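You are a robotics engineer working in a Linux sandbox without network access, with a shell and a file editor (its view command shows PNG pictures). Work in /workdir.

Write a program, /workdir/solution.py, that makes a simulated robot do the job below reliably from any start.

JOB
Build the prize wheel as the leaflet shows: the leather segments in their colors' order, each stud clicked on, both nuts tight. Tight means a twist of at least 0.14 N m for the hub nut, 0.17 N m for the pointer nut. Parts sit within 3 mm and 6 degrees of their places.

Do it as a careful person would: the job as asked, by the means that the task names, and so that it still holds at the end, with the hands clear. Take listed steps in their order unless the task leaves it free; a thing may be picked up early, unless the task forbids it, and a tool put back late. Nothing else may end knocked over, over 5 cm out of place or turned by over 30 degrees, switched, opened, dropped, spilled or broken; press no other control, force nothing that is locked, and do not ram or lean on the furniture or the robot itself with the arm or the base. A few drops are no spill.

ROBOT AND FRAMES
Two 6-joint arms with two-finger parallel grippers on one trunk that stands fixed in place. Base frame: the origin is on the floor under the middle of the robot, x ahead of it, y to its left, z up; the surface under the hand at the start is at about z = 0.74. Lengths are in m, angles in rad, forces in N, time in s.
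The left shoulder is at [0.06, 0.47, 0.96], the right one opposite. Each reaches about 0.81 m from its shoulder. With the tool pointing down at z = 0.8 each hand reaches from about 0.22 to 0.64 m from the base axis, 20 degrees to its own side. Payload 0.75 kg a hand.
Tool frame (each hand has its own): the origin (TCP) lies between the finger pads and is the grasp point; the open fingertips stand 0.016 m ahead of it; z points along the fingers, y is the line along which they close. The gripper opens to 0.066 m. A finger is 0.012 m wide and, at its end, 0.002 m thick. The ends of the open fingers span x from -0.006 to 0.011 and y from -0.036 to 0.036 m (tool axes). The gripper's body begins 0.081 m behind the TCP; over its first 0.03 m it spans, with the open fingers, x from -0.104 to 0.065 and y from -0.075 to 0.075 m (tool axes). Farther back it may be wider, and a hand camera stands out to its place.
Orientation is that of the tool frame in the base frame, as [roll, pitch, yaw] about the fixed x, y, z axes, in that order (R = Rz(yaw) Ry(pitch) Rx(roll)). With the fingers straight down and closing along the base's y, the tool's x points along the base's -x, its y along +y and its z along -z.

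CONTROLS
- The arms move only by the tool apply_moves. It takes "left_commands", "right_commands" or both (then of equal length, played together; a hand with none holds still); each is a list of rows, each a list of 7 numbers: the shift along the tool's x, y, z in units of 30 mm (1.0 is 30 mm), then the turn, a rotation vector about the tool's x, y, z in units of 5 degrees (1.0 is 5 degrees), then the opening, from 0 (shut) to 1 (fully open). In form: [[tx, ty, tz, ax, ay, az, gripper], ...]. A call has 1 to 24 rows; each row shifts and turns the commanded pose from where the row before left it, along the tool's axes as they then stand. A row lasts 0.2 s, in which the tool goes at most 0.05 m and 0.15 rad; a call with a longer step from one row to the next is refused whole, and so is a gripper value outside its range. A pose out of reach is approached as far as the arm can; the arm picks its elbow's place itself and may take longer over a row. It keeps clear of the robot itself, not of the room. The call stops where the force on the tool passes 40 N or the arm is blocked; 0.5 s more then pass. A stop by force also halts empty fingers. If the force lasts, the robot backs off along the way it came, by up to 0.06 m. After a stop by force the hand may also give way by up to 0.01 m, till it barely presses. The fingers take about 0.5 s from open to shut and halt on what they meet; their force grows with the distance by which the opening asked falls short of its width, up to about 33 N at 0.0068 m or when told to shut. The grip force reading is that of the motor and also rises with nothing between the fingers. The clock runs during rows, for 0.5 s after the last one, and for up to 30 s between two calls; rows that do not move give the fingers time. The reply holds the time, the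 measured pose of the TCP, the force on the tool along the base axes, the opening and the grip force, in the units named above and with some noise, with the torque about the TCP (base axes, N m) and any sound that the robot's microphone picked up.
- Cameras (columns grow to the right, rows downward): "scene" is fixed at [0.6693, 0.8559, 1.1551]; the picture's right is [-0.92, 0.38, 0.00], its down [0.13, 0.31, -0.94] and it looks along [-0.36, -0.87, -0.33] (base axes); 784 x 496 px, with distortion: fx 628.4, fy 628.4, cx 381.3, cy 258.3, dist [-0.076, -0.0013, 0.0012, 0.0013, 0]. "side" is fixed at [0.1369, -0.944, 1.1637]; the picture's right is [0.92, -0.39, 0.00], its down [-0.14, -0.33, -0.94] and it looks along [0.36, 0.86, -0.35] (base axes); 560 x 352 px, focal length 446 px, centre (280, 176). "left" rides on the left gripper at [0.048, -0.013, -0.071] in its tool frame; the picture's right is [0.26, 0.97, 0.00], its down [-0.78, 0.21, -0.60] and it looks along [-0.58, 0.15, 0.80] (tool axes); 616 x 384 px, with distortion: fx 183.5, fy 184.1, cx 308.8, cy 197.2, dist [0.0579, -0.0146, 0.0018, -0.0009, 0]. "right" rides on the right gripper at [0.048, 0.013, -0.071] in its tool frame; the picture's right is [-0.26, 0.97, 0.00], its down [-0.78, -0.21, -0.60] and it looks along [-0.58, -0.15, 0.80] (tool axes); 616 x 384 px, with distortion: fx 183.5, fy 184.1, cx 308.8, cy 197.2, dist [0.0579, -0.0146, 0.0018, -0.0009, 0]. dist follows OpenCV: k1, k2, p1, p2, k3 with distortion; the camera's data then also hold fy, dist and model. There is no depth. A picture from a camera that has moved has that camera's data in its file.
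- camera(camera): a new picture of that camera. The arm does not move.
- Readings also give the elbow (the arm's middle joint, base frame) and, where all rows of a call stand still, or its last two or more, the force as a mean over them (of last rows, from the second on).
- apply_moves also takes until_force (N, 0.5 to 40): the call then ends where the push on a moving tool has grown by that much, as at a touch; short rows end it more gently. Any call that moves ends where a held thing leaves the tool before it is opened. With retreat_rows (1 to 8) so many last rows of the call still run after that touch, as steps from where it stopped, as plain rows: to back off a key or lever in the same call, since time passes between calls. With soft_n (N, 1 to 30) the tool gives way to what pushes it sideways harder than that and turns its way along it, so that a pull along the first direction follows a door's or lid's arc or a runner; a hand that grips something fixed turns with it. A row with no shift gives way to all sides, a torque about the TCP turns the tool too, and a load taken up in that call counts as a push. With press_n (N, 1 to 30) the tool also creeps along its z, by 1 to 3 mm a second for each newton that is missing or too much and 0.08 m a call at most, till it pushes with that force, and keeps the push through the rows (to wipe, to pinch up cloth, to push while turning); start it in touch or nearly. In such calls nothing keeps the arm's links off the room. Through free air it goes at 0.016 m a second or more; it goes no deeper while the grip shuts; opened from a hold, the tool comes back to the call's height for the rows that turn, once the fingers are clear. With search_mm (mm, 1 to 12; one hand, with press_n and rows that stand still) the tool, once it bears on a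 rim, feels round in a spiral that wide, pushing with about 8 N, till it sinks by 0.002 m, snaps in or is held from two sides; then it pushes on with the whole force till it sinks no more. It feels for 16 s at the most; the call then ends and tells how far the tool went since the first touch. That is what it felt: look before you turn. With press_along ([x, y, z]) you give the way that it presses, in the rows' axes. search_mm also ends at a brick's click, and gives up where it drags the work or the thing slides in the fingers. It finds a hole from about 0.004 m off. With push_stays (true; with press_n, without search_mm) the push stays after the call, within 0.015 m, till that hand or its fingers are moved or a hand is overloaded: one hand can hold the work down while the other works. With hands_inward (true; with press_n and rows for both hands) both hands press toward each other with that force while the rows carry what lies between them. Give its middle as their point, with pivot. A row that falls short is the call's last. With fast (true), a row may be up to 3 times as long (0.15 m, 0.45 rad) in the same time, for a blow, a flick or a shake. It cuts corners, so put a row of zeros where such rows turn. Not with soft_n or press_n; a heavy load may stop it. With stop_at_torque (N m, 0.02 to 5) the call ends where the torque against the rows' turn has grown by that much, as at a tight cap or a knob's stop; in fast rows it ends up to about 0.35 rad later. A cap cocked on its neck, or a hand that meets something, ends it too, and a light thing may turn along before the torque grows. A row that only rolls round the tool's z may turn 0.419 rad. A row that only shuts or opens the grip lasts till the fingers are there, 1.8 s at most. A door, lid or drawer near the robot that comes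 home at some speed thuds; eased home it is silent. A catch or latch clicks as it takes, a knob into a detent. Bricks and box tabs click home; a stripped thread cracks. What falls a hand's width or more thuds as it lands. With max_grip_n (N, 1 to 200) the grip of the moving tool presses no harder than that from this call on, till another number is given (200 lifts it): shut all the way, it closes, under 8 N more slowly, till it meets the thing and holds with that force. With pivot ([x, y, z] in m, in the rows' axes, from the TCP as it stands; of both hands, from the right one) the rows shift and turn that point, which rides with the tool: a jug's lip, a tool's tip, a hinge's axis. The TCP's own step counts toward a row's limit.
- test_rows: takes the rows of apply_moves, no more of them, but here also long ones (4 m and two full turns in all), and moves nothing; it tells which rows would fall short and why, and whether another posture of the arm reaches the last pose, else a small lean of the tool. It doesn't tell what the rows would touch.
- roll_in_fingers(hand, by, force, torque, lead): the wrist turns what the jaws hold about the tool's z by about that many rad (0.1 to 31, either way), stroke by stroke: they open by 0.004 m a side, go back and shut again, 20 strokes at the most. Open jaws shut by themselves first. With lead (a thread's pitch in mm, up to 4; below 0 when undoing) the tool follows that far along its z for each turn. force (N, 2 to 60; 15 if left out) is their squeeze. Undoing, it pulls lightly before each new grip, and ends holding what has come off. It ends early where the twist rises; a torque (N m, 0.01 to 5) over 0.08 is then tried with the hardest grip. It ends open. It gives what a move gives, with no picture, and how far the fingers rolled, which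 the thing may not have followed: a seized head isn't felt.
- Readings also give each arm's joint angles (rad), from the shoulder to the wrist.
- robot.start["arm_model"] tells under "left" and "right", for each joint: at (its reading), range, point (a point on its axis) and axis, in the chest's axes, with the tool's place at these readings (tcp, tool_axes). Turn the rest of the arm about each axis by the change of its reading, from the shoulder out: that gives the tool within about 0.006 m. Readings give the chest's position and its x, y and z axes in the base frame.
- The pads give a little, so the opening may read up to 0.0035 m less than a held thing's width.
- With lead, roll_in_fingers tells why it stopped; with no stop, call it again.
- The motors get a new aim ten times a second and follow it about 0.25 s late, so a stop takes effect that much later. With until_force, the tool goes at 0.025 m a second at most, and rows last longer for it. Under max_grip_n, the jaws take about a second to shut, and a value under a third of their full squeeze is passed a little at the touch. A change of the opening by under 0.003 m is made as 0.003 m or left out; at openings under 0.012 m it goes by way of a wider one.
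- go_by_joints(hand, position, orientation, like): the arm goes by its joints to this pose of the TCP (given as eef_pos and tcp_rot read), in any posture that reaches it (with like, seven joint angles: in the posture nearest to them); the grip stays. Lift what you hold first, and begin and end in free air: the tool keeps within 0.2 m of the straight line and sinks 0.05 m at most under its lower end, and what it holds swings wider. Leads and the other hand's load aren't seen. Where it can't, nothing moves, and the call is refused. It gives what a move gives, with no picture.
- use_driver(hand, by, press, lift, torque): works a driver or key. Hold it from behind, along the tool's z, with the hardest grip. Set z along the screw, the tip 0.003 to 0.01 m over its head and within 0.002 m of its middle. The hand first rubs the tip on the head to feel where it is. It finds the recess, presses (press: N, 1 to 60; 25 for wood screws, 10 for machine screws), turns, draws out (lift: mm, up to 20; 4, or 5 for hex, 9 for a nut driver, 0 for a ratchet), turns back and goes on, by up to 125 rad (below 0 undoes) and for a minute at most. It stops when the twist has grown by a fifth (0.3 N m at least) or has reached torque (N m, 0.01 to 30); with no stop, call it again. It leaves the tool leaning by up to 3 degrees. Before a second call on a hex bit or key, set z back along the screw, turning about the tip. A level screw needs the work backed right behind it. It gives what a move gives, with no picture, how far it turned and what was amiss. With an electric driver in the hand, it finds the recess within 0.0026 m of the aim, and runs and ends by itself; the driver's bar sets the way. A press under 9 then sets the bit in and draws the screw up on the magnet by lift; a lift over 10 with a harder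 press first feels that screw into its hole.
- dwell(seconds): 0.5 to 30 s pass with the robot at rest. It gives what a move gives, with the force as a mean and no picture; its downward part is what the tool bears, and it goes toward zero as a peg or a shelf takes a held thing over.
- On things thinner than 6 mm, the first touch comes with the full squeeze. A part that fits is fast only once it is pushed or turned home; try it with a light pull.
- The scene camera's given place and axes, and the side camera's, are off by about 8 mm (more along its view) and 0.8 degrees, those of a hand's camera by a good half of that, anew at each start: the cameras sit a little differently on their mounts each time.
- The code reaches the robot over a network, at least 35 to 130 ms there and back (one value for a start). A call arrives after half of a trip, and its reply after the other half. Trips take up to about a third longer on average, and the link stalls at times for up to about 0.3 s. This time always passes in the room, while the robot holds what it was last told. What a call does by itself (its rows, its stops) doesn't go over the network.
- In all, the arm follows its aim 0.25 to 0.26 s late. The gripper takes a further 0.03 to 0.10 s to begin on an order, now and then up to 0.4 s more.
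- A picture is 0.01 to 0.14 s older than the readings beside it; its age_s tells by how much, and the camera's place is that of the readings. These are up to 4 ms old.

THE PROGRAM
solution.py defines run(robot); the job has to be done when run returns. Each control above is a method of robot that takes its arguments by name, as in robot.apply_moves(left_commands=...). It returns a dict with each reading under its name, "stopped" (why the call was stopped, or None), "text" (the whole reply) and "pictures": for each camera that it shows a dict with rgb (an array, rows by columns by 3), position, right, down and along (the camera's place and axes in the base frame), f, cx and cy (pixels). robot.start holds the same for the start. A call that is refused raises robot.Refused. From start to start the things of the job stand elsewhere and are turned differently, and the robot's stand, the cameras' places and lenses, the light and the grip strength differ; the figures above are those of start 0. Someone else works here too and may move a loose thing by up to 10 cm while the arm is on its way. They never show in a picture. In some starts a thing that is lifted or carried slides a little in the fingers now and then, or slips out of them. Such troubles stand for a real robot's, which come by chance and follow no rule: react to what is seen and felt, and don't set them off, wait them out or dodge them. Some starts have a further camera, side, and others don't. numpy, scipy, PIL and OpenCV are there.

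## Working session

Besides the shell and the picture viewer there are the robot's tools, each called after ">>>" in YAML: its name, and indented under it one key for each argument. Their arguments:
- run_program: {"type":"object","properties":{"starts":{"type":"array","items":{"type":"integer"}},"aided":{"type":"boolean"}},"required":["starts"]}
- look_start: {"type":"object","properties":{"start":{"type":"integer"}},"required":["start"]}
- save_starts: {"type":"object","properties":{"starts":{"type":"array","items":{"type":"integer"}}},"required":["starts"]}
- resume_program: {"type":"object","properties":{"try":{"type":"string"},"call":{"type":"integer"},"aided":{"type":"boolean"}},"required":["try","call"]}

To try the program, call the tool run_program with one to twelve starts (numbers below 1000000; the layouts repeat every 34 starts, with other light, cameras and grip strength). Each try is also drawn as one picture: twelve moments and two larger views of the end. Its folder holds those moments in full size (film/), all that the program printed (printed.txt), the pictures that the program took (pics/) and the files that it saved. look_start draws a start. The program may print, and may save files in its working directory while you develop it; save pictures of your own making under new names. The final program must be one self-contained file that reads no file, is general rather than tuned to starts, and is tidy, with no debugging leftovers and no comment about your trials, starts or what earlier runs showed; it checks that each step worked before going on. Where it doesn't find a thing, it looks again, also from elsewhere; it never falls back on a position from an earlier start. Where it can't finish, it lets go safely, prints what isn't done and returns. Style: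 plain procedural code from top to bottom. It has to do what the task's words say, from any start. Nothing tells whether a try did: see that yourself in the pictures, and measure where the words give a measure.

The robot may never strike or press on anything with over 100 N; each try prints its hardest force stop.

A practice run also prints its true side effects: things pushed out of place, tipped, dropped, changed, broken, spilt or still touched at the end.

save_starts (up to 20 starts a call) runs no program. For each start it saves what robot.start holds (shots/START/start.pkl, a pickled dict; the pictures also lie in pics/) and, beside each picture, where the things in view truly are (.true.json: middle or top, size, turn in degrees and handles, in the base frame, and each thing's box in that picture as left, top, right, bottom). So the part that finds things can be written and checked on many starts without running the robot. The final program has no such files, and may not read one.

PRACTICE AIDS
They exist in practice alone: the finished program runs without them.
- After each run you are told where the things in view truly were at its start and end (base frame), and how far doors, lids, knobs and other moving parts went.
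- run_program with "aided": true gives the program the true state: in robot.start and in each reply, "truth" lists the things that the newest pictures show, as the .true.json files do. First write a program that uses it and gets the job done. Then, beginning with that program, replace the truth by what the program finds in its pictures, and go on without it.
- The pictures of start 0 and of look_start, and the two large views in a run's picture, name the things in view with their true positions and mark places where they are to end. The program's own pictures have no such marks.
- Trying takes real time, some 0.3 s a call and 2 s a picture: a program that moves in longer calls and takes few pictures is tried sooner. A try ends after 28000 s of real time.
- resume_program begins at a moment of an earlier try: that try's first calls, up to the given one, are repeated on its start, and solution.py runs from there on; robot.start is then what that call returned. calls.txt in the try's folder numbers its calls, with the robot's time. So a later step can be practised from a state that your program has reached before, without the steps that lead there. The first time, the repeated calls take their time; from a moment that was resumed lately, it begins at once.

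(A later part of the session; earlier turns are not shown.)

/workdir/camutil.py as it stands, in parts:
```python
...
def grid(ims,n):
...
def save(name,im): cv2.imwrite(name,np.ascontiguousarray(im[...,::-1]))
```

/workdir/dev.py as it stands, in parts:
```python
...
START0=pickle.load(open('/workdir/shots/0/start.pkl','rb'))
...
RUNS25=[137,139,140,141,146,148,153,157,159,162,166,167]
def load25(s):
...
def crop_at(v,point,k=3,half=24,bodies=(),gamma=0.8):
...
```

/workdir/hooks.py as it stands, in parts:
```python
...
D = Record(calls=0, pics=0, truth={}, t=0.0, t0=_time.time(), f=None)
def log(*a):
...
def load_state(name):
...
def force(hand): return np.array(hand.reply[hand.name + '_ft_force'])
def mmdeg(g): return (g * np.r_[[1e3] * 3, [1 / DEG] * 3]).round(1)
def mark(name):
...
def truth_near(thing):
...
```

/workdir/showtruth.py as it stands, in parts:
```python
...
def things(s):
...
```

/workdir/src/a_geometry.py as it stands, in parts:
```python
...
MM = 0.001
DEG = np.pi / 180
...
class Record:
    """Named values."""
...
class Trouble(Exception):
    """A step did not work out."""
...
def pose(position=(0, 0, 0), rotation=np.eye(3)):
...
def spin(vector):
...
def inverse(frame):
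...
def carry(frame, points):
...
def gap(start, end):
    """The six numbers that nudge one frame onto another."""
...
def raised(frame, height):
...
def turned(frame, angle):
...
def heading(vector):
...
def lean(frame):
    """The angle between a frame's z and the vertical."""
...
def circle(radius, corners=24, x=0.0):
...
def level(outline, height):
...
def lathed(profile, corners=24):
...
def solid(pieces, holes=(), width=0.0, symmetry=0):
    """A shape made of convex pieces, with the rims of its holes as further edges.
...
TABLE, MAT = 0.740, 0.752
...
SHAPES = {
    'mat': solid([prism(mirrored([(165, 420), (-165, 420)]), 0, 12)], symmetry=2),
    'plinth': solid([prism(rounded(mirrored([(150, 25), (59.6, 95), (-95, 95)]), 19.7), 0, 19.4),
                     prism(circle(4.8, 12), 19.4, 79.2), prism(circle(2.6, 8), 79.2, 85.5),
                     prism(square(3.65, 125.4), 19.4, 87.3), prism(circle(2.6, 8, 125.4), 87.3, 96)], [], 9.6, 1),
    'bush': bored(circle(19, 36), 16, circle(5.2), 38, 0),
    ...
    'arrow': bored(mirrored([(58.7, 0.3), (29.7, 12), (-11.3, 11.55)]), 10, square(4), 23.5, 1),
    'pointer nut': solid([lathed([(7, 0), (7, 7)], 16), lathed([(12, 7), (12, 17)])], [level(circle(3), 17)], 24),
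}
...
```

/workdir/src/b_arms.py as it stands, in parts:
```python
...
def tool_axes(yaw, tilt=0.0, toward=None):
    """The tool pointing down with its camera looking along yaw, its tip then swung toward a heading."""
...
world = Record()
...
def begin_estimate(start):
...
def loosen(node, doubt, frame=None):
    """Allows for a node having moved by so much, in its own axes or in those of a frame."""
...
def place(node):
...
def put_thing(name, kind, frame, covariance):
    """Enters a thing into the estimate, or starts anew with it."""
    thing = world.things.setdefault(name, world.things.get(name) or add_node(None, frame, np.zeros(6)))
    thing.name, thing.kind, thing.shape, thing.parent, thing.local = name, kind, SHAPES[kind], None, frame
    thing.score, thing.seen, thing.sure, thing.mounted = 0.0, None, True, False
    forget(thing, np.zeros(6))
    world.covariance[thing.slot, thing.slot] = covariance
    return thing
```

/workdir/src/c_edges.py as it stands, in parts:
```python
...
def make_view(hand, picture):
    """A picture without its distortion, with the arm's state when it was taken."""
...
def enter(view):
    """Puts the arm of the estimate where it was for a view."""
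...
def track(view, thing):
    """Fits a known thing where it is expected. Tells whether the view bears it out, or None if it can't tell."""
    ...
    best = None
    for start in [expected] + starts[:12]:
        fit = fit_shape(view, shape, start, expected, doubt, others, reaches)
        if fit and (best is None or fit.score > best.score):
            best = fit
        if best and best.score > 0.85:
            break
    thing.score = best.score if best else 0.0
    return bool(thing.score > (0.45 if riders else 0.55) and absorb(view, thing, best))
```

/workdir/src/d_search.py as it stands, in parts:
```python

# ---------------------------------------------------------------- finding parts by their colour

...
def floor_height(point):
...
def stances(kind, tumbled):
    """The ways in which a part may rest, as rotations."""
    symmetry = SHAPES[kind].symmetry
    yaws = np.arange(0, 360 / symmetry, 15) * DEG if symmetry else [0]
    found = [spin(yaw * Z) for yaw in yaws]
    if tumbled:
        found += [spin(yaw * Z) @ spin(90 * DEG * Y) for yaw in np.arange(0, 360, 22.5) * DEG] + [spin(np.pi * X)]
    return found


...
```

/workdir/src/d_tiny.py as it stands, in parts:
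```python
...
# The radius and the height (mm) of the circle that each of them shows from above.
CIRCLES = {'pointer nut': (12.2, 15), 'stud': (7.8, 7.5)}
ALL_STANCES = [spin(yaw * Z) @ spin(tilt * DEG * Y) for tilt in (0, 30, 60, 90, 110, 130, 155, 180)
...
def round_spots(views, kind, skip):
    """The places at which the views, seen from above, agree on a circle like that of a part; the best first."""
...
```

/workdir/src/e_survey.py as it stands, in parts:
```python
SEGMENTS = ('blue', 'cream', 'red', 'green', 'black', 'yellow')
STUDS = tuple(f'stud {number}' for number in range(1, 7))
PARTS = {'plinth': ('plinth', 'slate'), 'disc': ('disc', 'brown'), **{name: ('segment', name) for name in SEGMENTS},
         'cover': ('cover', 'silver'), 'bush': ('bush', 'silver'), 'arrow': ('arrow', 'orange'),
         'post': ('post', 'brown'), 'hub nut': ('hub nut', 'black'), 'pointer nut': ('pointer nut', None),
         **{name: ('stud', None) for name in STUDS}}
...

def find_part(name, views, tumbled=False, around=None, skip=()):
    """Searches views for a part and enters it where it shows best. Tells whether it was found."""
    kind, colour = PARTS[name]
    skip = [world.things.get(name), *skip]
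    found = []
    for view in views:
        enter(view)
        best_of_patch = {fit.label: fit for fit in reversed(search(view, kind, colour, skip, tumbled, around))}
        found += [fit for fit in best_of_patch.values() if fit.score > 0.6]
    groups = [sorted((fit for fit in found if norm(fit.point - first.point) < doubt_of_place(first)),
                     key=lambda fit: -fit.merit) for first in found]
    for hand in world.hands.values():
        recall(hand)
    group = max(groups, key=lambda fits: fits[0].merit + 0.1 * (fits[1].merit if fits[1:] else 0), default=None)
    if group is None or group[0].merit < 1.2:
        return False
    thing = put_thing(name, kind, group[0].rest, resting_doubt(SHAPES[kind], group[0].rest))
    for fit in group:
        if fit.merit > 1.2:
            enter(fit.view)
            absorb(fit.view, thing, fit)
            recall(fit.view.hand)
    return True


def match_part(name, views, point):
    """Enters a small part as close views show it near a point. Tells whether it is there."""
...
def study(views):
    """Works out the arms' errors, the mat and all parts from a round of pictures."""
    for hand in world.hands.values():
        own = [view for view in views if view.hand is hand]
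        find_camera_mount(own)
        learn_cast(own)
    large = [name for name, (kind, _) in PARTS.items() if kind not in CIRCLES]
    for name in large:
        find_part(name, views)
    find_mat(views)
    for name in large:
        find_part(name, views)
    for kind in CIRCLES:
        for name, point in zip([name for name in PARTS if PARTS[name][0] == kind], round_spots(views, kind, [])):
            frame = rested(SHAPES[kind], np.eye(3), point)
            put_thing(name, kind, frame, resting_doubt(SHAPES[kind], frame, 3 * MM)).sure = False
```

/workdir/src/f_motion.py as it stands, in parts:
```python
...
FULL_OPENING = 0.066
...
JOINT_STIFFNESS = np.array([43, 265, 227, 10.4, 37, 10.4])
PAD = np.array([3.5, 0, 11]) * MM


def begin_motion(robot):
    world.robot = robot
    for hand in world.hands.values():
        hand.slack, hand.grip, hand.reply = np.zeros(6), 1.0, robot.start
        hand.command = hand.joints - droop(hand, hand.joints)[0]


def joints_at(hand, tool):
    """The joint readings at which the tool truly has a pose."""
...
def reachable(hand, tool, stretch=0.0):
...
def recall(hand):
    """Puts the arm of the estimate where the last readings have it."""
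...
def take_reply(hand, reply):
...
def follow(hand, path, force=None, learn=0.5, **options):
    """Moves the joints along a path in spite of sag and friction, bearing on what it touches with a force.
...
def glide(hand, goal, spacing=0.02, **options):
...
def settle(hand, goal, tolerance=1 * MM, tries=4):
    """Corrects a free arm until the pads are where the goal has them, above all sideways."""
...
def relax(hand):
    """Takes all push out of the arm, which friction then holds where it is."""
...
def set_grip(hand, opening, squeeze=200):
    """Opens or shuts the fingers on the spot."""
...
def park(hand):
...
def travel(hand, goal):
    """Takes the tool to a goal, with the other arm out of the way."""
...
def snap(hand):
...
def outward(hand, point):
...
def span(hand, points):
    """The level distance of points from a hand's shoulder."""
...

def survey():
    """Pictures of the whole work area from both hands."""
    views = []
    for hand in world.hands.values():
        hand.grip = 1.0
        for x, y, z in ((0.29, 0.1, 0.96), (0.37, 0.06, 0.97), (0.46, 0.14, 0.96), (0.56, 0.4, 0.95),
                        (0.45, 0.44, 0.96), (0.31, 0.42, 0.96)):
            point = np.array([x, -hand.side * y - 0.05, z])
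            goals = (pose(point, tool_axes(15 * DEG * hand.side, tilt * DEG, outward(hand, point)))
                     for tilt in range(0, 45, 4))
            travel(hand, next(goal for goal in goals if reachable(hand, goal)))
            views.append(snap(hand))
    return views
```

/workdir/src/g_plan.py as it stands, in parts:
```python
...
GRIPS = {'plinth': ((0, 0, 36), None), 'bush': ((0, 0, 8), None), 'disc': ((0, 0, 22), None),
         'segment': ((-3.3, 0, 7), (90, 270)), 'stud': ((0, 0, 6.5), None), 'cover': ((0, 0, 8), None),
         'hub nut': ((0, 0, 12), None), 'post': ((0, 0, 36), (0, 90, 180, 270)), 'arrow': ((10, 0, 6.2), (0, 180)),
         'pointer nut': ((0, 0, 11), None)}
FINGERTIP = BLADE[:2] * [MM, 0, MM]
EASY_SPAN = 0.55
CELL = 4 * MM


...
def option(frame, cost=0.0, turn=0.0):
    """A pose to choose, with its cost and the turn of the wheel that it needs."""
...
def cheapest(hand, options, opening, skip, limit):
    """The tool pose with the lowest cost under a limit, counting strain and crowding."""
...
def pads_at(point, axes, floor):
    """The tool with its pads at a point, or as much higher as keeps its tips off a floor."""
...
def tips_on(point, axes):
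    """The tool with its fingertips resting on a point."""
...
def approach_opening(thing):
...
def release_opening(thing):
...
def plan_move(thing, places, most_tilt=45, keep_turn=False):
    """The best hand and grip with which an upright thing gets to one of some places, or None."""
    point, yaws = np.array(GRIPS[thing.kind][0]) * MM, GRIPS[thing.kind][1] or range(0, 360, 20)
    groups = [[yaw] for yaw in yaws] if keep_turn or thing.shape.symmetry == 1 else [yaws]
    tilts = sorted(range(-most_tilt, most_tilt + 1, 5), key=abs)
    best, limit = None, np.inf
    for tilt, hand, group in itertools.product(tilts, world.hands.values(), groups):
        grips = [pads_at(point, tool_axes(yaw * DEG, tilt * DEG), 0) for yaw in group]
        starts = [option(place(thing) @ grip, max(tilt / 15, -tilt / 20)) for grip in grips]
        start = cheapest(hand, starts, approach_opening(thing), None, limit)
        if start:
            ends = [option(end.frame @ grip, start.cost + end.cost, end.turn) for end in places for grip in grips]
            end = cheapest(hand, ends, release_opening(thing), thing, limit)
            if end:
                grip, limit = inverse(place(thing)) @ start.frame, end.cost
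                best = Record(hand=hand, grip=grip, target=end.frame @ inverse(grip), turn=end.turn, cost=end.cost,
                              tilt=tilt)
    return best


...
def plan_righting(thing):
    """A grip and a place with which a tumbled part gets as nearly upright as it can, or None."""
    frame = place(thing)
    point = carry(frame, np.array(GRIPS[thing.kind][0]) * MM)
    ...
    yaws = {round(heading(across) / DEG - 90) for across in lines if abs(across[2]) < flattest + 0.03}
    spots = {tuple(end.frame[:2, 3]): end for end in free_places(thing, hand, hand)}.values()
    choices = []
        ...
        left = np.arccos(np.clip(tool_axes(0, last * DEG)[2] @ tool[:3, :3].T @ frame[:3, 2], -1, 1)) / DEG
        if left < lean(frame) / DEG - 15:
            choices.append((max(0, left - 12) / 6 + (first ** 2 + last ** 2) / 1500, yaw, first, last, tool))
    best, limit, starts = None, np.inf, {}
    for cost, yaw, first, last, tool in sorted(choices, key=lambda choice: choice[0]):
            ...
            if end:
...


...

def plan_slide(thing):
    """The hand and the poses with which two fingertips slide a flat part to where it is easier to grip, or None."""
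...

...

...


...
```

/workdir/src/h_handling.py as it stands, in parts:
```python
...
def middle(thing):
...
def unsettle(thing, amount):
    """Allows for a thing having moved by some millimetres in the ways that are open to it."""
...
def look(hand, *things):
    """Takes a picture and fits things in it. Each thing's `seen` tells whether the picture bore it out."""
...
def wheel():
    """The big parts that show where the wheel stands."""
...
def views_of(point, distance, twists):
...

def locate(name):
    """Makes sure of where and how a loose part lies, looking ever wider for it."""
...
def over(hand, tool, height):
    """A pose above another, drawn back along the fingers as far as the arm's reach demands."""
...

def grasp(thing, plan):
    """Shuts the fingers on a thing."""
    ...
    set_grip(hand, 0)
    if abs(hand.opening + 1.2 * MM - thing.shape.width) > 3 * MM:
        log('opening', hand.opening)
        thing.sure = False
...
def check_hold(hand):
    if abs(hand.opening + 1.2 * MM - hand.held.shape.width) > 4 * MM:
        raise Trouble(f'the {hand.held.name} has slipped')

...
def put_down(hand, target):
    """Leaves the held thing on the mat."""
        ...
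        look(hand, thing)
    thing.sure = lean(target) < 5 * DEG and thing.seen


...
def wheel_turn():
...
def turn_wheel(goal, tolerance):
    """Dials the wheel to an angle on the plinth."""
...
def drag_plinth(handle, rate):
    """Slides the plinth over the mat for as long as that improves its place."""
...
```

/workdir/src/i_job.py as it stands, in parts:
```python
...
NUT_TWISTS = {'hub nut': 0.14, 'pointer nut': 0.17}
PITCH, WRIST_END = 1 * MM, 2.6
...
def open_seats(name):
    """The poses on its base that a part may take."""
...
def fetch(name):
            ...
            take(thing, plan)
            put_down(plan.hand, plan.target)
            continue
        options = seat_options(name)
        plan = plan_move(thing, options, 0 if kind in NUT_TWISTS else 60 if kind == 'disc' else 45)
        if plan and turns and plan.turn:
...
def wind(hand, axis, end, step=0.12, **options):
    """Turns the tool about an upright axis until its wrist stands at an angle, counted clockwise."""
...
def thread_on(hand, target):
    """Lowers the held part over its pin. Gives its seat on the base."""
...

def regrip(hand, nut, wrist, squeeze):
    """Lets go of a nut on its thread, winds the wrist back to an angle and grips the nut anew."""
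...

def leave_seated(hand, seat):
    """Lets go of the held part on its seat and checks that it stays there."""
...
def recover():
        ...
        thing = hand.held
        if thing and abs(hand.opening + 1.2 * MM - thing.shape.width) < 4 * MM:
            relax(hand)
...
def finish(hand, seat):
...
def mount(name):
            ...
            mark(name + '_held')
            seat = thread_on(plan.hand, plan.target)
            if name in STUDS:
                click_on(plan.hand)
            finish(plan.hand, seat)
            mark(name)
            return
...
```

View /workdir/v/a.png

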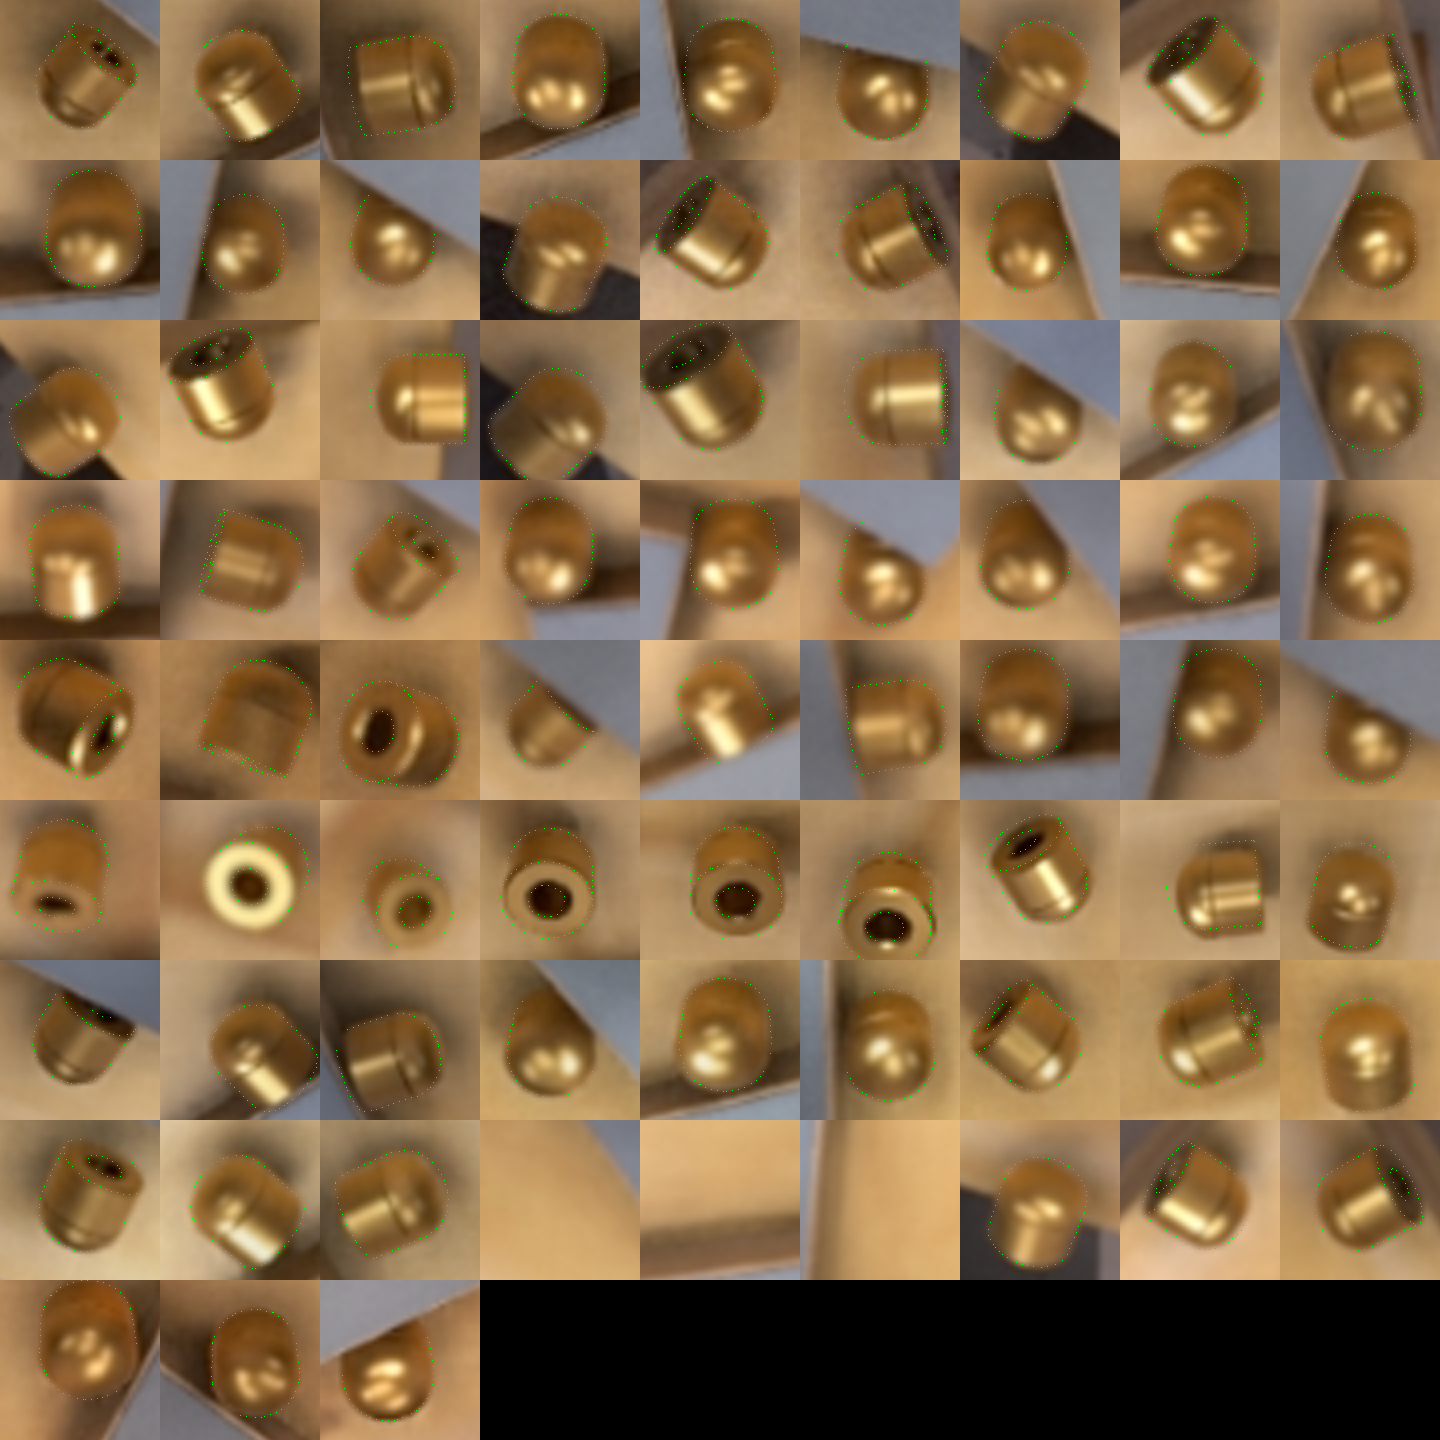

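```bash
cd /workdir && cat > t20.py <<'EOF'
from dev import *
D.robot=None;D.f=sys.stdout
load_state('runs/027_start6/st_arrow.pkl');P=middle(world.things['pointer nut'])
pics=[load_state(f'runs/027_start6/snap{n:03d}.pkl') for n in (35,36,37,45,55)]
load_state('runs/027_start6/st_arrow.pkl');h=world.hands['left'];h.reply=START0;h.opening=0.066
vs=[make_view(h,p[1]) for p in pics]
match_part('pointer nut',vs[:3],P);t=world.things['pointer nut'];ims=[]
for v in vs: enter(v);print(track(v,t),t.score);ims.append(crop_at(v,middle(t),7,26,[(t.shape,place(t))]))
print(place(t)[:3,3])
save('v/a.png',grid(ims,5))
EOF
python3 t20.py
```

```text
[0 0] match pointer nut 1.52 lean 0 [0.  0.  0.1]
[0 0]   track True 0.68
[0 0]   track True 0.74
[0 0]   track True 0.71
True 0.6438457798283926
True 0.7733648955837902
True 0.7203721885771973
True 0.7374825156535756
True 0.5806631522269479
[0.382 0.384 0.751]
```

View /workdir/v/a.png

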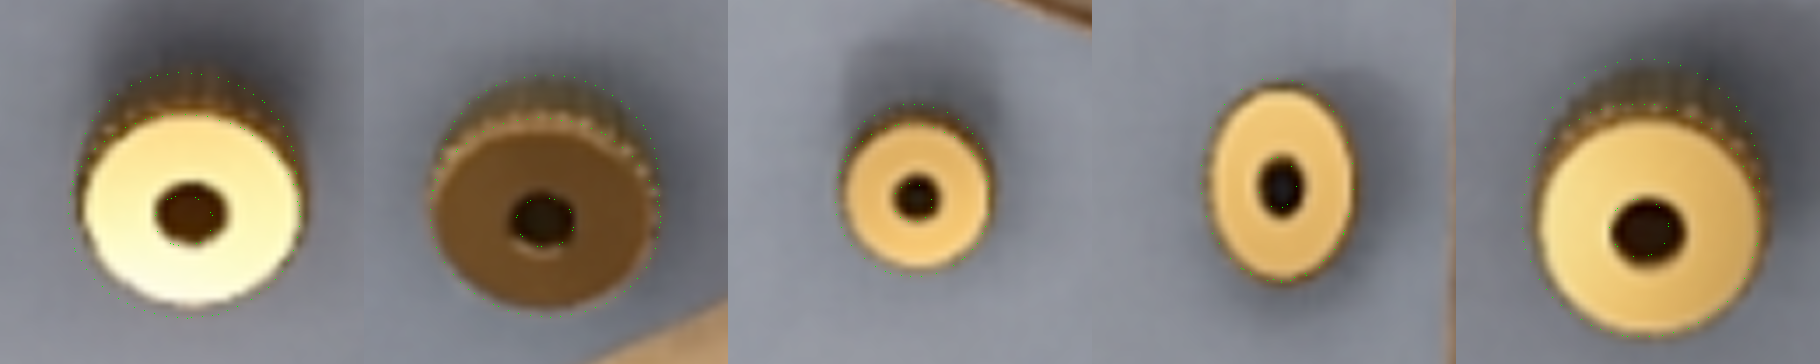

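```bash
cd /workdir && cat > t20.py <<'EOF'
from dev import *
D.robot=None;D.f=open('/dev/null','w')
pics=[load_state(f'runs/027_start6/snap{n:03d}.pkl') for n in (35,36,37,38,39,40,45,53,54,55,56,57)]
def ev(R,lo,top,rt,rh):
    SHAPES['pointer nut']=solid([lathed([(7, 0), (7, lo)], 16), lathed([(R, lo), (R, top-1.6*(R-rt)),(rt,top)],32)], [level(circle(rh), top)], 24)
    load_state('runs/027_start6/st_arrow.pkl');h=world.hands['left'];h.reply=START0;h.opening=0.066
    t=world.things['pointer nut'];unsettle(t,2);sc=[]
    for p in pics:
        v=make_view(h,p[1]);enter(v);track(v,world.things['mat']);track(v,t);sc.append(t.score)
    return np.mean(sc)
x=[12,7,17,11.4,3.4];best=ev(*x);print(x,best)
for rep in range(2):
  for i,st in enumerate((0.3,1,1,0.3,0.2)):
    for sg in (1,-1):
        while True:
            y=list(x);y[i]=round(y[i]+sg*st,2)
            if y[3]>y[0]-0.01: break
            e=ev(*y)
            if e<=best+0.002: break
            x,best=y,e;print(x,best)
EOF
timeout 550 python3 t20.py
```

```text
[12, 7, 17, 11.4, 3.4] 0.5902188141836936
[12.3, 7, 17, 11.4, 3.4] 0.6278735212708202
[12.6, 7, 17, 11.4, 3.4] 0.7248669047524076
[12.6, 7, 16, 11.4, 3.4] 0.8053254670616518
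[12.6, 7, 15, 11.4, 3.4] 0.8248492069434885
[12.6, 7, 15, 11.1, 3.4] 0.8525873464919087
```

```bash
cd /workdir && python3 - <<'EOF'
def edit(p,*pairs):
    s=open(p).read()
    for a,b in pairs:
        assert a in s,(p,a)
        s=s.replace(a,b)
    open(p,'w').write(s)
def between(p,a,b):
    s=open(p).read();i=s.index(a);return s[i:s.index(b,i)] if b else s[i:]

edit('src/a_geometry.py',(between('src/a_geometry.py',"    'pointer nut': solid","}\n"),
"""    'pointer nut': solid([lathed([(7, 0), (7, 7)], 16), lathed([(12.5, 7), (12.5, 13), (11.1, 15.3)], 32)],
                         [level(circle(3.4), 15.3)], 24.5),
"""))
edit('src/b_arms.py',("thing.score, thing.seen, thing.sure, thing.mounted = 0.0, None, True, False","thing.score, thing.seen, thing.sure, thing.mounted, thing.clicked = 0.0, None, False, False, False"))
edit('src/c_edges.py',("(0.45 if riders else 0.55)","(0.45 if riders or thing.kind == 'stud' else 0.55)"))
edit('src/d_tiny.py',("'pointer nut': (12.2, 15)","'pointer nut': (12.2, 13.5)"))
edit('src/d_search.py',("""    if tumbled:
        found += [spin(yaw * Z) @ spin(90 * DEG * Y) for yaw in np.arange(0, 360, 22.5) * DEG] + [spin(np.pi * X)]
""","""    if tumbled and kind in ('bush', 'post', 'hub nut'):
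        found += [spin(yaw * Z) @ spin(90 * DEG * Y) for yaw in np.arange(0, 360, 22.5) * DEG]
    if tumbled and kind == 'hub nut':
        found.append(spin(np.pi * X))
"""))
edit('src/e_survey.py',("""    for name in large:
        find_part(name, views)
    for kind""","""    for name in large:
        if find_part(name, views):
            world.things[name].sure = True
    for kind"""),("3 * MM)).sure = False","3 * MM))"),
("def find_part(name, views, tumbled=False, around=None, skip=()):","def find_part(name, views, tumbled=False, around=None):"),
("    skip = [world.things.get(name), *skip]\n","    skip = [world.things.get(name)]\n"))
edit('src/f_motion.py',(between('src/f_motion.py','def survey():',None),'''def survey(twist=0):
    """Pictures of the whole work area from both hands, with the cameras turned by some degrees."""
    views = []
    for hand in world.hands.values():
        hand.grip = 1.0
        for x, y, z, yaw in SURVEY:
            point = np.array([x, -hand.side * y - 0.05, z])
            goals = (pose(point, tool_axes((yaw + twist) * DEG * hand.side, tilt * DEG, outward(hand, point)))
                     for tilt in range(0, 45, 4))
            goal = next((goal for goal in goals if reachable(hand, goal)), None)
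            if goal is not None:
                travel(hand, goal)
                views.append(snap(hand))
    return views
'''),("PAD = np.array([3.5, 0, 11]) * MM\n","""PAD = np.array([3.5, 0, 11]) * MM
SURVEY = ((0.29, 0.1, 0.96, 15), (0.37, 0.06, 0.97, 15), (0.46, 0.14, 0.96, 15), (0.52, 0.27, 0.95, 150),
          (0.56, 0.4, 0.95, 15), (0.45, 0.44, 0.96, 15), (0.31, 0.42, 0.96, 15))
"""),("    world.robot = robot\n","    world.robot, world.clicks = robot, 0\n"),
("""    recall(hand)
    if 'commanded""","""    recall(hand)
    world.clicks += any(line.startswith('heard') and 'snap' in line for line in reply['text'].splitlines())
    if 'commanded"""))
edit('src/g_plan.py',("'pointer nut': ((0, 0, 11), None)","'pointer nut': ((0, 0, 10.5), None)"),
("""    spots = {tuple""","""    if thing.kind == 'stud' and abs(frame[2, 2]) < 0.3:
        yaws |= {round(heading(frame[:3, 2]) / DEG + side) for side in (-90, 90)}
    spots = {tuple"""),
("""        if left < lean(frame) / DEG - 15:
            choices.append((max(0, left - 12) / 6 + (first ** 2 + last ** 2) / 1500, yaw, first, last, tool))
""","""        if left < 27 or 65 < left < 110:
            cost = max(0, left - 12) / 6 if left < 27 else 9 + max(0, left - 88) / 5
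            choices.append((cost + (first ** 2 + last ** 2) / 1500, yaw, first, last, tool))
"""),
("""            end = cheapest(hand, ends, release_opening(thing), thing, limit)
            if end:
                best, limit = Record(hand=hand, grip=grip, target=end.frame @ inverse(grip), cost=end.cost), end.cost
""","""            for end in ends:
                top = (end.frame @ inverse(grip))[:3, 2]
                end.cost += (top[2] < 0.5) * (1 + np.cos(heading(top) - outward(hand, end.frame[:3, 3])))
            end = cheapest(hand, ends, release_opening(thing), thing, limit)
            if end:
                best, limit = Record(hand=hand, grip=grip, target=end.frame @ inverse(grip), cost=end.cost), end.cost
"""),
('''"""A grip and a place with which a tumbled part gets as nearly upright as it can, or None."""''','''"""A grip and a place with which a tumbled part gets upright, or else onto its side in the open; or None."""'''),
("def plan_slide(",'''def plan_press(stud):
    """The hand, its pose and the turn of the wheel with which the fingertips bear on a stud, or None."""
    disc, best = world.things['disc'], None
    for hand in world.hands.values():
        options = []
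        for turn, tilt, twist in itertools.product(np.arange(-150, 181, 30) * DEG, range(0, 21, 4), (0, -90, 90)):
            top = carry(turned(place(disc), turn) @ stud.local, stud.shape.height * Z)
            axes = tool_axes(outward(hand, top) + twist * DEG, tilt * DEG, outward(hand, top))
            options.append(option(tips_on(top, axes), tilt / 10 + (3 + abs(turn)) * bool(turn), turn))
        choice = cheapest(hand, options, PRESS_OPENING, stud, best.cost if best else np.inf)
        if choice:
            best, choice.hand = choice, hand
    return best


def plan_slide('''),("EASY_SPAN = 0.55\n","EASY_SPAN = 0.55\nPRESS_OPENING = 4 * MM\n"))
edit('src/h_handling.py',(between('src/h_handling.py','def locate(name):','# ------'),'''def examine(name, point):
    """Looks closely at whether and how a part lies at a point."""
    kind = PARTS[name][0]
    point = np.r_[point[:2], floor_height(point) + 8 * MM]
    if kind in CIRCLES:
        return match_part(name, views_of(point, 0.035, (-110, 0, 110)), point)
    return find_part(name, views_of(point, 0.035 + SHAPES[kind].radius, (-60, 60)), True, (point, 0.04))


def likely_places(name, views):
    if PARTS[name][0] in CIRCLES:
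        return round_spots(views, PARTS[name][0], [world.things.get(name)])[:2]
    return [middle(world.things[name])] if find_part(name, views, True) else []


def locate(name):
    """Makes sure of where and how a loose part lies, looking ever wider for it."""
    thing = world.things.get(name)
    if thing and thing.sure:
        return thing
    last_seen = [np.r_[middle(thing)[:2], MAT]] if thing else []
    for wider in range(4):
        if wider == 0:
            points = last_seen
        elif wider == 1:
            points = last_seen and likely_places(name, views_of(last_seen[0], 0.13, (-110, 0, 110)))
        else:
            points = likely_places(name, survey(-80 * (wider == 2)))
        if any(examine(name, point) for point in points):
            thing = world.things[name]
            log('located', name, middle(thing), 'lean %.0f' % (lean(place(thing)) / DEG), truth_near(thing))
            thing.sure = True
            return thing
        log('not found', name, wider)
    raise Trouble(f'the {name} is not to be found')


'''),
("""    thing.sure = lean(target) < 5 * DEG and thing.seen
""","""    thing.sure = lean(target) < 5 * DEG and thing.seen
"""))
edit('src/i_job.py',("""            put_down(plan.hand, plan.target)
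            continue
        options""","""            put_down(plan.hand, plan.target)
            thing.sure = False
            continue
        options"""),
(between('src/i_job.py','def regrip(','def leave_seated('),'''def twist_reading(hand):
    """The torque against a clockwise turn, with the wrist's friction in it."""
    return hand.reply[hand.name + '_wrist_torque'][2]


def regrip(hand, nut, wrist, squeeze):
    """Lets go of a nut on its thread, winds the wrist back to an angle and grips anew. Gives the wrist's friction."""
    relax(hand)
    set_grip(hand, approach_opening(nut))
    wind(hand, place(nut)[:3, 3], wrist)
    friction = -twist_reading(hand)
    unsettle(world.things['plinth'], 0.7)
    look(hand, *wheel(), nut)
    axes = tool_axes(heading(-place(hand)[:3, 0]))
    goal = pads_at(carry(place(nut), np.array(GRIPS[nut.kind][0]) * MM), axes, 0)
    settle(hand, goal, 0.8 * MM, 3)
    set_grip(hand, 0, squeeze)
    log('regrip', (nut.local[:3, 3] * 1e3).round(1), mmdeg(gap(goal, place(hand))), hand.opening, hand.reply[hand.name + '_grasp_force'], friction)
    if not grips(hand, nut):
        raise Trouble(f'the {nut.name} is not on its thread')
    return friction


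def tighten(hand, nut, friction):
    """Turns a seated nut on in small steps. Tells whether it has taken its twist."""
    twists, wanted, start = [], NUT_TWISTS[nut.name], hand.side * hand.joints[5]
    for step in range(1, 25):
        wind(hand, place(nut)[:3, 3], start + 0.03 * step, learn=0)
        twists.append(twist_reading(hand) - friction)
        if step > 1 and min(twists[-2:]) > 1.55 * wanted or step > 7 and max(twists[-4:]) < 0.4 * wanted:
            break
    log('tighten', np.round(twists, 2), hand.side * hand.joints[5] - start, hand.opening)
    return min(twists[-2:]) > 1.55 * wanted or np.median(twists[-8:]) > 1.15 * wanted


def screw_down(hand, nut):
    """Runs a nut down its thread stroke by stroke with a light grip, and tightens it."""
    seat, frictions = open_seats(nut.name)[0], []
    for _ in range(14):
        frictions.append(regrip(hand, nut, -WRIST_END, 13))
        stopped = wind(hand, place(nut)[:3, 3], WRIST_END, learn=0, stop_at_torque=0.06)
        turns = (hand.side * hand.joints[5] + WRIST_END) / (2 * np.pi)
        nut.local = raised(nut.local, -min(turns * PITCH, (nut.local - seat)[2, 3]))
        loosen(nut, [0, 0, 0.4 * MM, 0, 0, 0])
        log('stroke', stopped, '%.2f' % turns, nut.local[2, 3], twist_reading(hand), force(hand), hand.opening)
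        if stopped or (nut.local - seat)[2, 3] < 0.2 * MM:
            frictions.append(regrip(hand, nut, -0.3, 200))
            if tighten(hand, nut, np.median(frictions)):
                return
    raise Trouble(f'the {nut.name} does not get tight')


def click_on(stud):
    """Presses a stud home with the fingertips, ever harder till it is heard to click."""
    for _ in range(5):
        plan = plan_press(stud)
        if plan is None:
            break
        log('PRESS', stud.name, plan.hand.name, plan.turn / DEG, plan.cost)
        if plan.turn:
            turn_wheel(wheel_turn() + plan.turn, 10 * DEG)
            continue
        hand, before, clicks = plan.hand, place(stud), world.clicks
        hand.grip = PRESS_OPENING / FULL_OPENING
        travel(hand, over(hand, plan.frame, 0.03))
        unsettle(world.things['disc'], 1)
        look(hand, *wheel(), stud)
        tool = pose((place(stud) - before)[:3, 3]) @ plan.frame
        glide(hand, raised(tool, 5 * MM))
        settle(hand, raised(tool, 4 * MM), 0.7 * MM, 3)
        for push in (3, 12, 17, 22, 27):
            if world.clicks == clicks:
                follow(hand, [joints_at(hand, tool)] * 2, force=-push * Z)
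                log('push', push, mmdeg(gap(tool, place(hand))), force(hand))
        follow(hand, [hand.joints], force=-2 * Z)
        glide(hand, over(hand, place(hand), 0.03))
        if world.clicks > clicks:
            stud.clicked = True
            return
    raise Trouble(f'the {stud.name} was not heard to click')


'''),
("""            seat = thread_on(plan.hand, plan.target)
            if name in STUDS:
                click_on(plan.hand)
            finish(plan.hand, seat)
""","""            clicks = world.clicks
            finish(plan.hand, thread_on(plan.hand, plan.target))
            world.things[name].clicked = world.clicks > clicks
"""),
("if thing and abs(hand.opening + 1.2 * MM - thing.shape.width) < 4 * MM:","if thing and grips(hand, thing):"))
edit('src/h_handling.py',("    if abs(hand.opening + 1.2 * MM - thing.shape.width) > 3 * MM:\n","    if not grips(hand, thing):\n"),
("    if abs(hand.opening + 1.2 * MM - hand.held.shape.width) > 4 * MM:\n","    if not grips(hand, hand.held):\n"),
("def grasp(",'''def grips(hand, thing):
    """Whether the shut fingers stand as far apart as a thing is wide."""
    return abs(hand.opening + 1.2 * MM - thing.shape.width) < 3.5 * MM


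def grasp('''))
EOF
cat > exp.py <<'EOF'
def experiment(robot):
    load_state('/workdir/runs/027_start6/st_arrow.pkl'); T = world.things; world.clicks = 0
    for h in world.hands.values(): take_reply(h, robot.start)
    mount('pointer nut')
    for h in world.hands.values(): park(h)
EOF
cat > full.py <<'EOF'
def experiment(robot):
    begin_estimate(robot.start); begin_motion(robot)
    study(survey()); T = world.things
    log('missing', [n for n in PARTS if n not in T], [h.mat_tone for h in world.hands.values()])
    for name in PARTS:
        if name not in T: locate(name)
    mark('survey')
    if span(world.hands['left'], place(T['plinth'])[:3, 3]) > 0.7: drag_plinth(T['plinth'], near_both_arms)
    for name in ('bush', 'disc') + SEGMENTS + STUDS: mount(name)
    drag_plinth(T['disc'], under_right_arm); mark('dragged')
    for name in STUDS:
        if not T[name].clicked:
            try: click_on(T[name])
            except Trouble as t: log('TROUBLE', t)
    mark('clicked')
    mount('cover')
    turn_wheel(-heading(T['red'].local[:3, 3]), 2 * DEG); mark('aligned')
    for name in ('hub nut', 'post', 'arrow', 'pointer nut'): mount(name)
    turn_wheel(-heading(T['red'].local[:3, 3]), 3 * DEG)
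    for h in world.hands.values(): park(h)
    log('DONE'); print('DONE')
EOF
cat > t25.py <<'EOF'
from dev import *
import io,time
for s in RUNS25:
    views,low,close,studs,shift=load25(s);T=world.things;D.f=io.StringIO()
    if s==157: T['mat'].local[1,3]=0.041
    for t in [x for x in STUDS if x in T]+['bush','disc']: T[t].local=pose([0,0,-5])
    line=[]
    for t,p,vs in close:
        vs[0].hand.reply=START0
        if not match_part('stud 1',vs,p): continue
        st=T['stud 1'];t0=time.time()
        if lean(place(st))>30*DEG:
            pl=plan_righting(st);line.append('R%.0f: %s %.0fs'%(lean(place(st))/DEG,pl and '%.1f>%.0f'%(pl.cost,lean(pl.target)/DEG),time.time()-t0))
        else:
            pl=plan_move(st,[option(pose([0.4,0.1,0.81]))]);line.append('U: %s'%(pl and '%.1f t%d'%(pl.cost,pl.tilt)))
        st.local=pose([0,0,-5])
    print(s,' | '.join(line))
EOF
timeout 560 python3 t25.py
```

```text
137 R90: 5.7>25 0s | U: 1.9 t-5 | U: 0.0 t0
139 R90: 6.7>25 0s | U: None | U: 0.0 t0
140 R90: 4.5>20 0s | U: 2.4 t-15 | U: 2.4 t-15
141 U: 1.4 t0 | R90: 4.2>20 0s | U: 0.0 t0
146 R90: 3.5>15 0s | U: None | U: 2.4 t10
148 R90: 3.2>10 0s | U: 0.2 t0 | U: 1.3 t0
153 R129: 10.3>84 0s | U: 0.0 t0 | U: 0.0 t0
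157 R93: None 0s | U: None | R157: 11.5>87 0s
159 R180: 14.5>95 3s | U: 0.0 t0 | U: 0.0 t0
162 R90: 3.2>10 0s | R91: 5.0>11 0s | U: 0.0 t0
166 U: None | R90: 3.6>15 0s | R93: 4.9>13 0s
167 R90: 3.8>15 0s | U: None
```

```bash
cd /workdir; ls; wc -l src/*.py; cat build.sh; cat full.py
```

```text
an1.py
ba.py
ba1.pkl
ba_35.pkl
ba_45.pkl
ba_51.pkl
ba_52.pkl
ba_54.pkl
ba_55.pkl
ba_57.pkl
ba_64.pkl
build.sh
camutil.py
colours.pkl
colours.py
colours2.py
colours3.py
dev.py
exp.py
exp1.py
exp_stud.py
fing.py
fingviews.pkl
fit2.py
fitfinger.py
fitfinger2.py
full.py
geo.py
hooks.py
lib0.py
mos.py
pics
reg.py
reg2.py
runs
shots
showtruth.py
solution.py
src
src_v1
start0
t1.py
t10.py
t11.py
t12.py
t13.py
t14.py
t15.py
t16.py
t17.py
t18.py
t19.py
t2.py
t20.py
t21.py
t22.py
t23.py
t24.py
t25.py
t3.py
t4.py
t5.py
t6.py
t7.py
t8.py
t9.py
v
  206 src/a_geometry.py
  154 src/b_arms.py
  171 src/c_edges.py
  210 src/d_search.py
   87 src/d_tiny.py
  110 src/e_survey.py
  226 src/f_motion.py
  293 src/g_plan.py
  270 src/h_handling.py
  342 src/i_job.py
 2069 total
#!/bin/sh
cd /workdir; cat src/*.py hooks.py ${1:-exp.py} > solution.py; python3 -c "import ast;ast.parse(open('solution.py').read())"
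def experiment(robot):
    begin_estimate(robot.start); begin_motion(robot)
    study(survey()); T = world.things
    log('missing', [n for n in PARTS if n not in T], [h.mat_tone for h in world.hands.values()])
    for name in PARTS:
        if name not in T: locate(name)
    mark('survey')
    if span(world.hands['left'], place(T['plinth'])[:3, 3]) > 0.7: drag_plinth(T['plinth'], near_both_arms)
    for name in ('bush', 'disc') + SEGMENTS + STUDS: mount(name)
    drag_plinth(T['disc'], under_right_arm); mark('dragged')
    for name in STUDS:
        if not T[name].clicked:
            try: click_on(T[name])
            except Trouble as t: log('TROUBLE', t)
    mark('clicked')
    mount('cover')
    turn_wheel(-heading(T['red'].local[:3, 3]), 2 * DEG); mark('aligned')
    for name in ('hub nut', 'post', 'arrow', 'pointer nut'): mount(name)
    turn_wheel(-heading(T['red'].local[:3, 3]), 3 * DEG)
    for h in world.hands.values(): park(h)
    log('DONE'); print('DONE')
```

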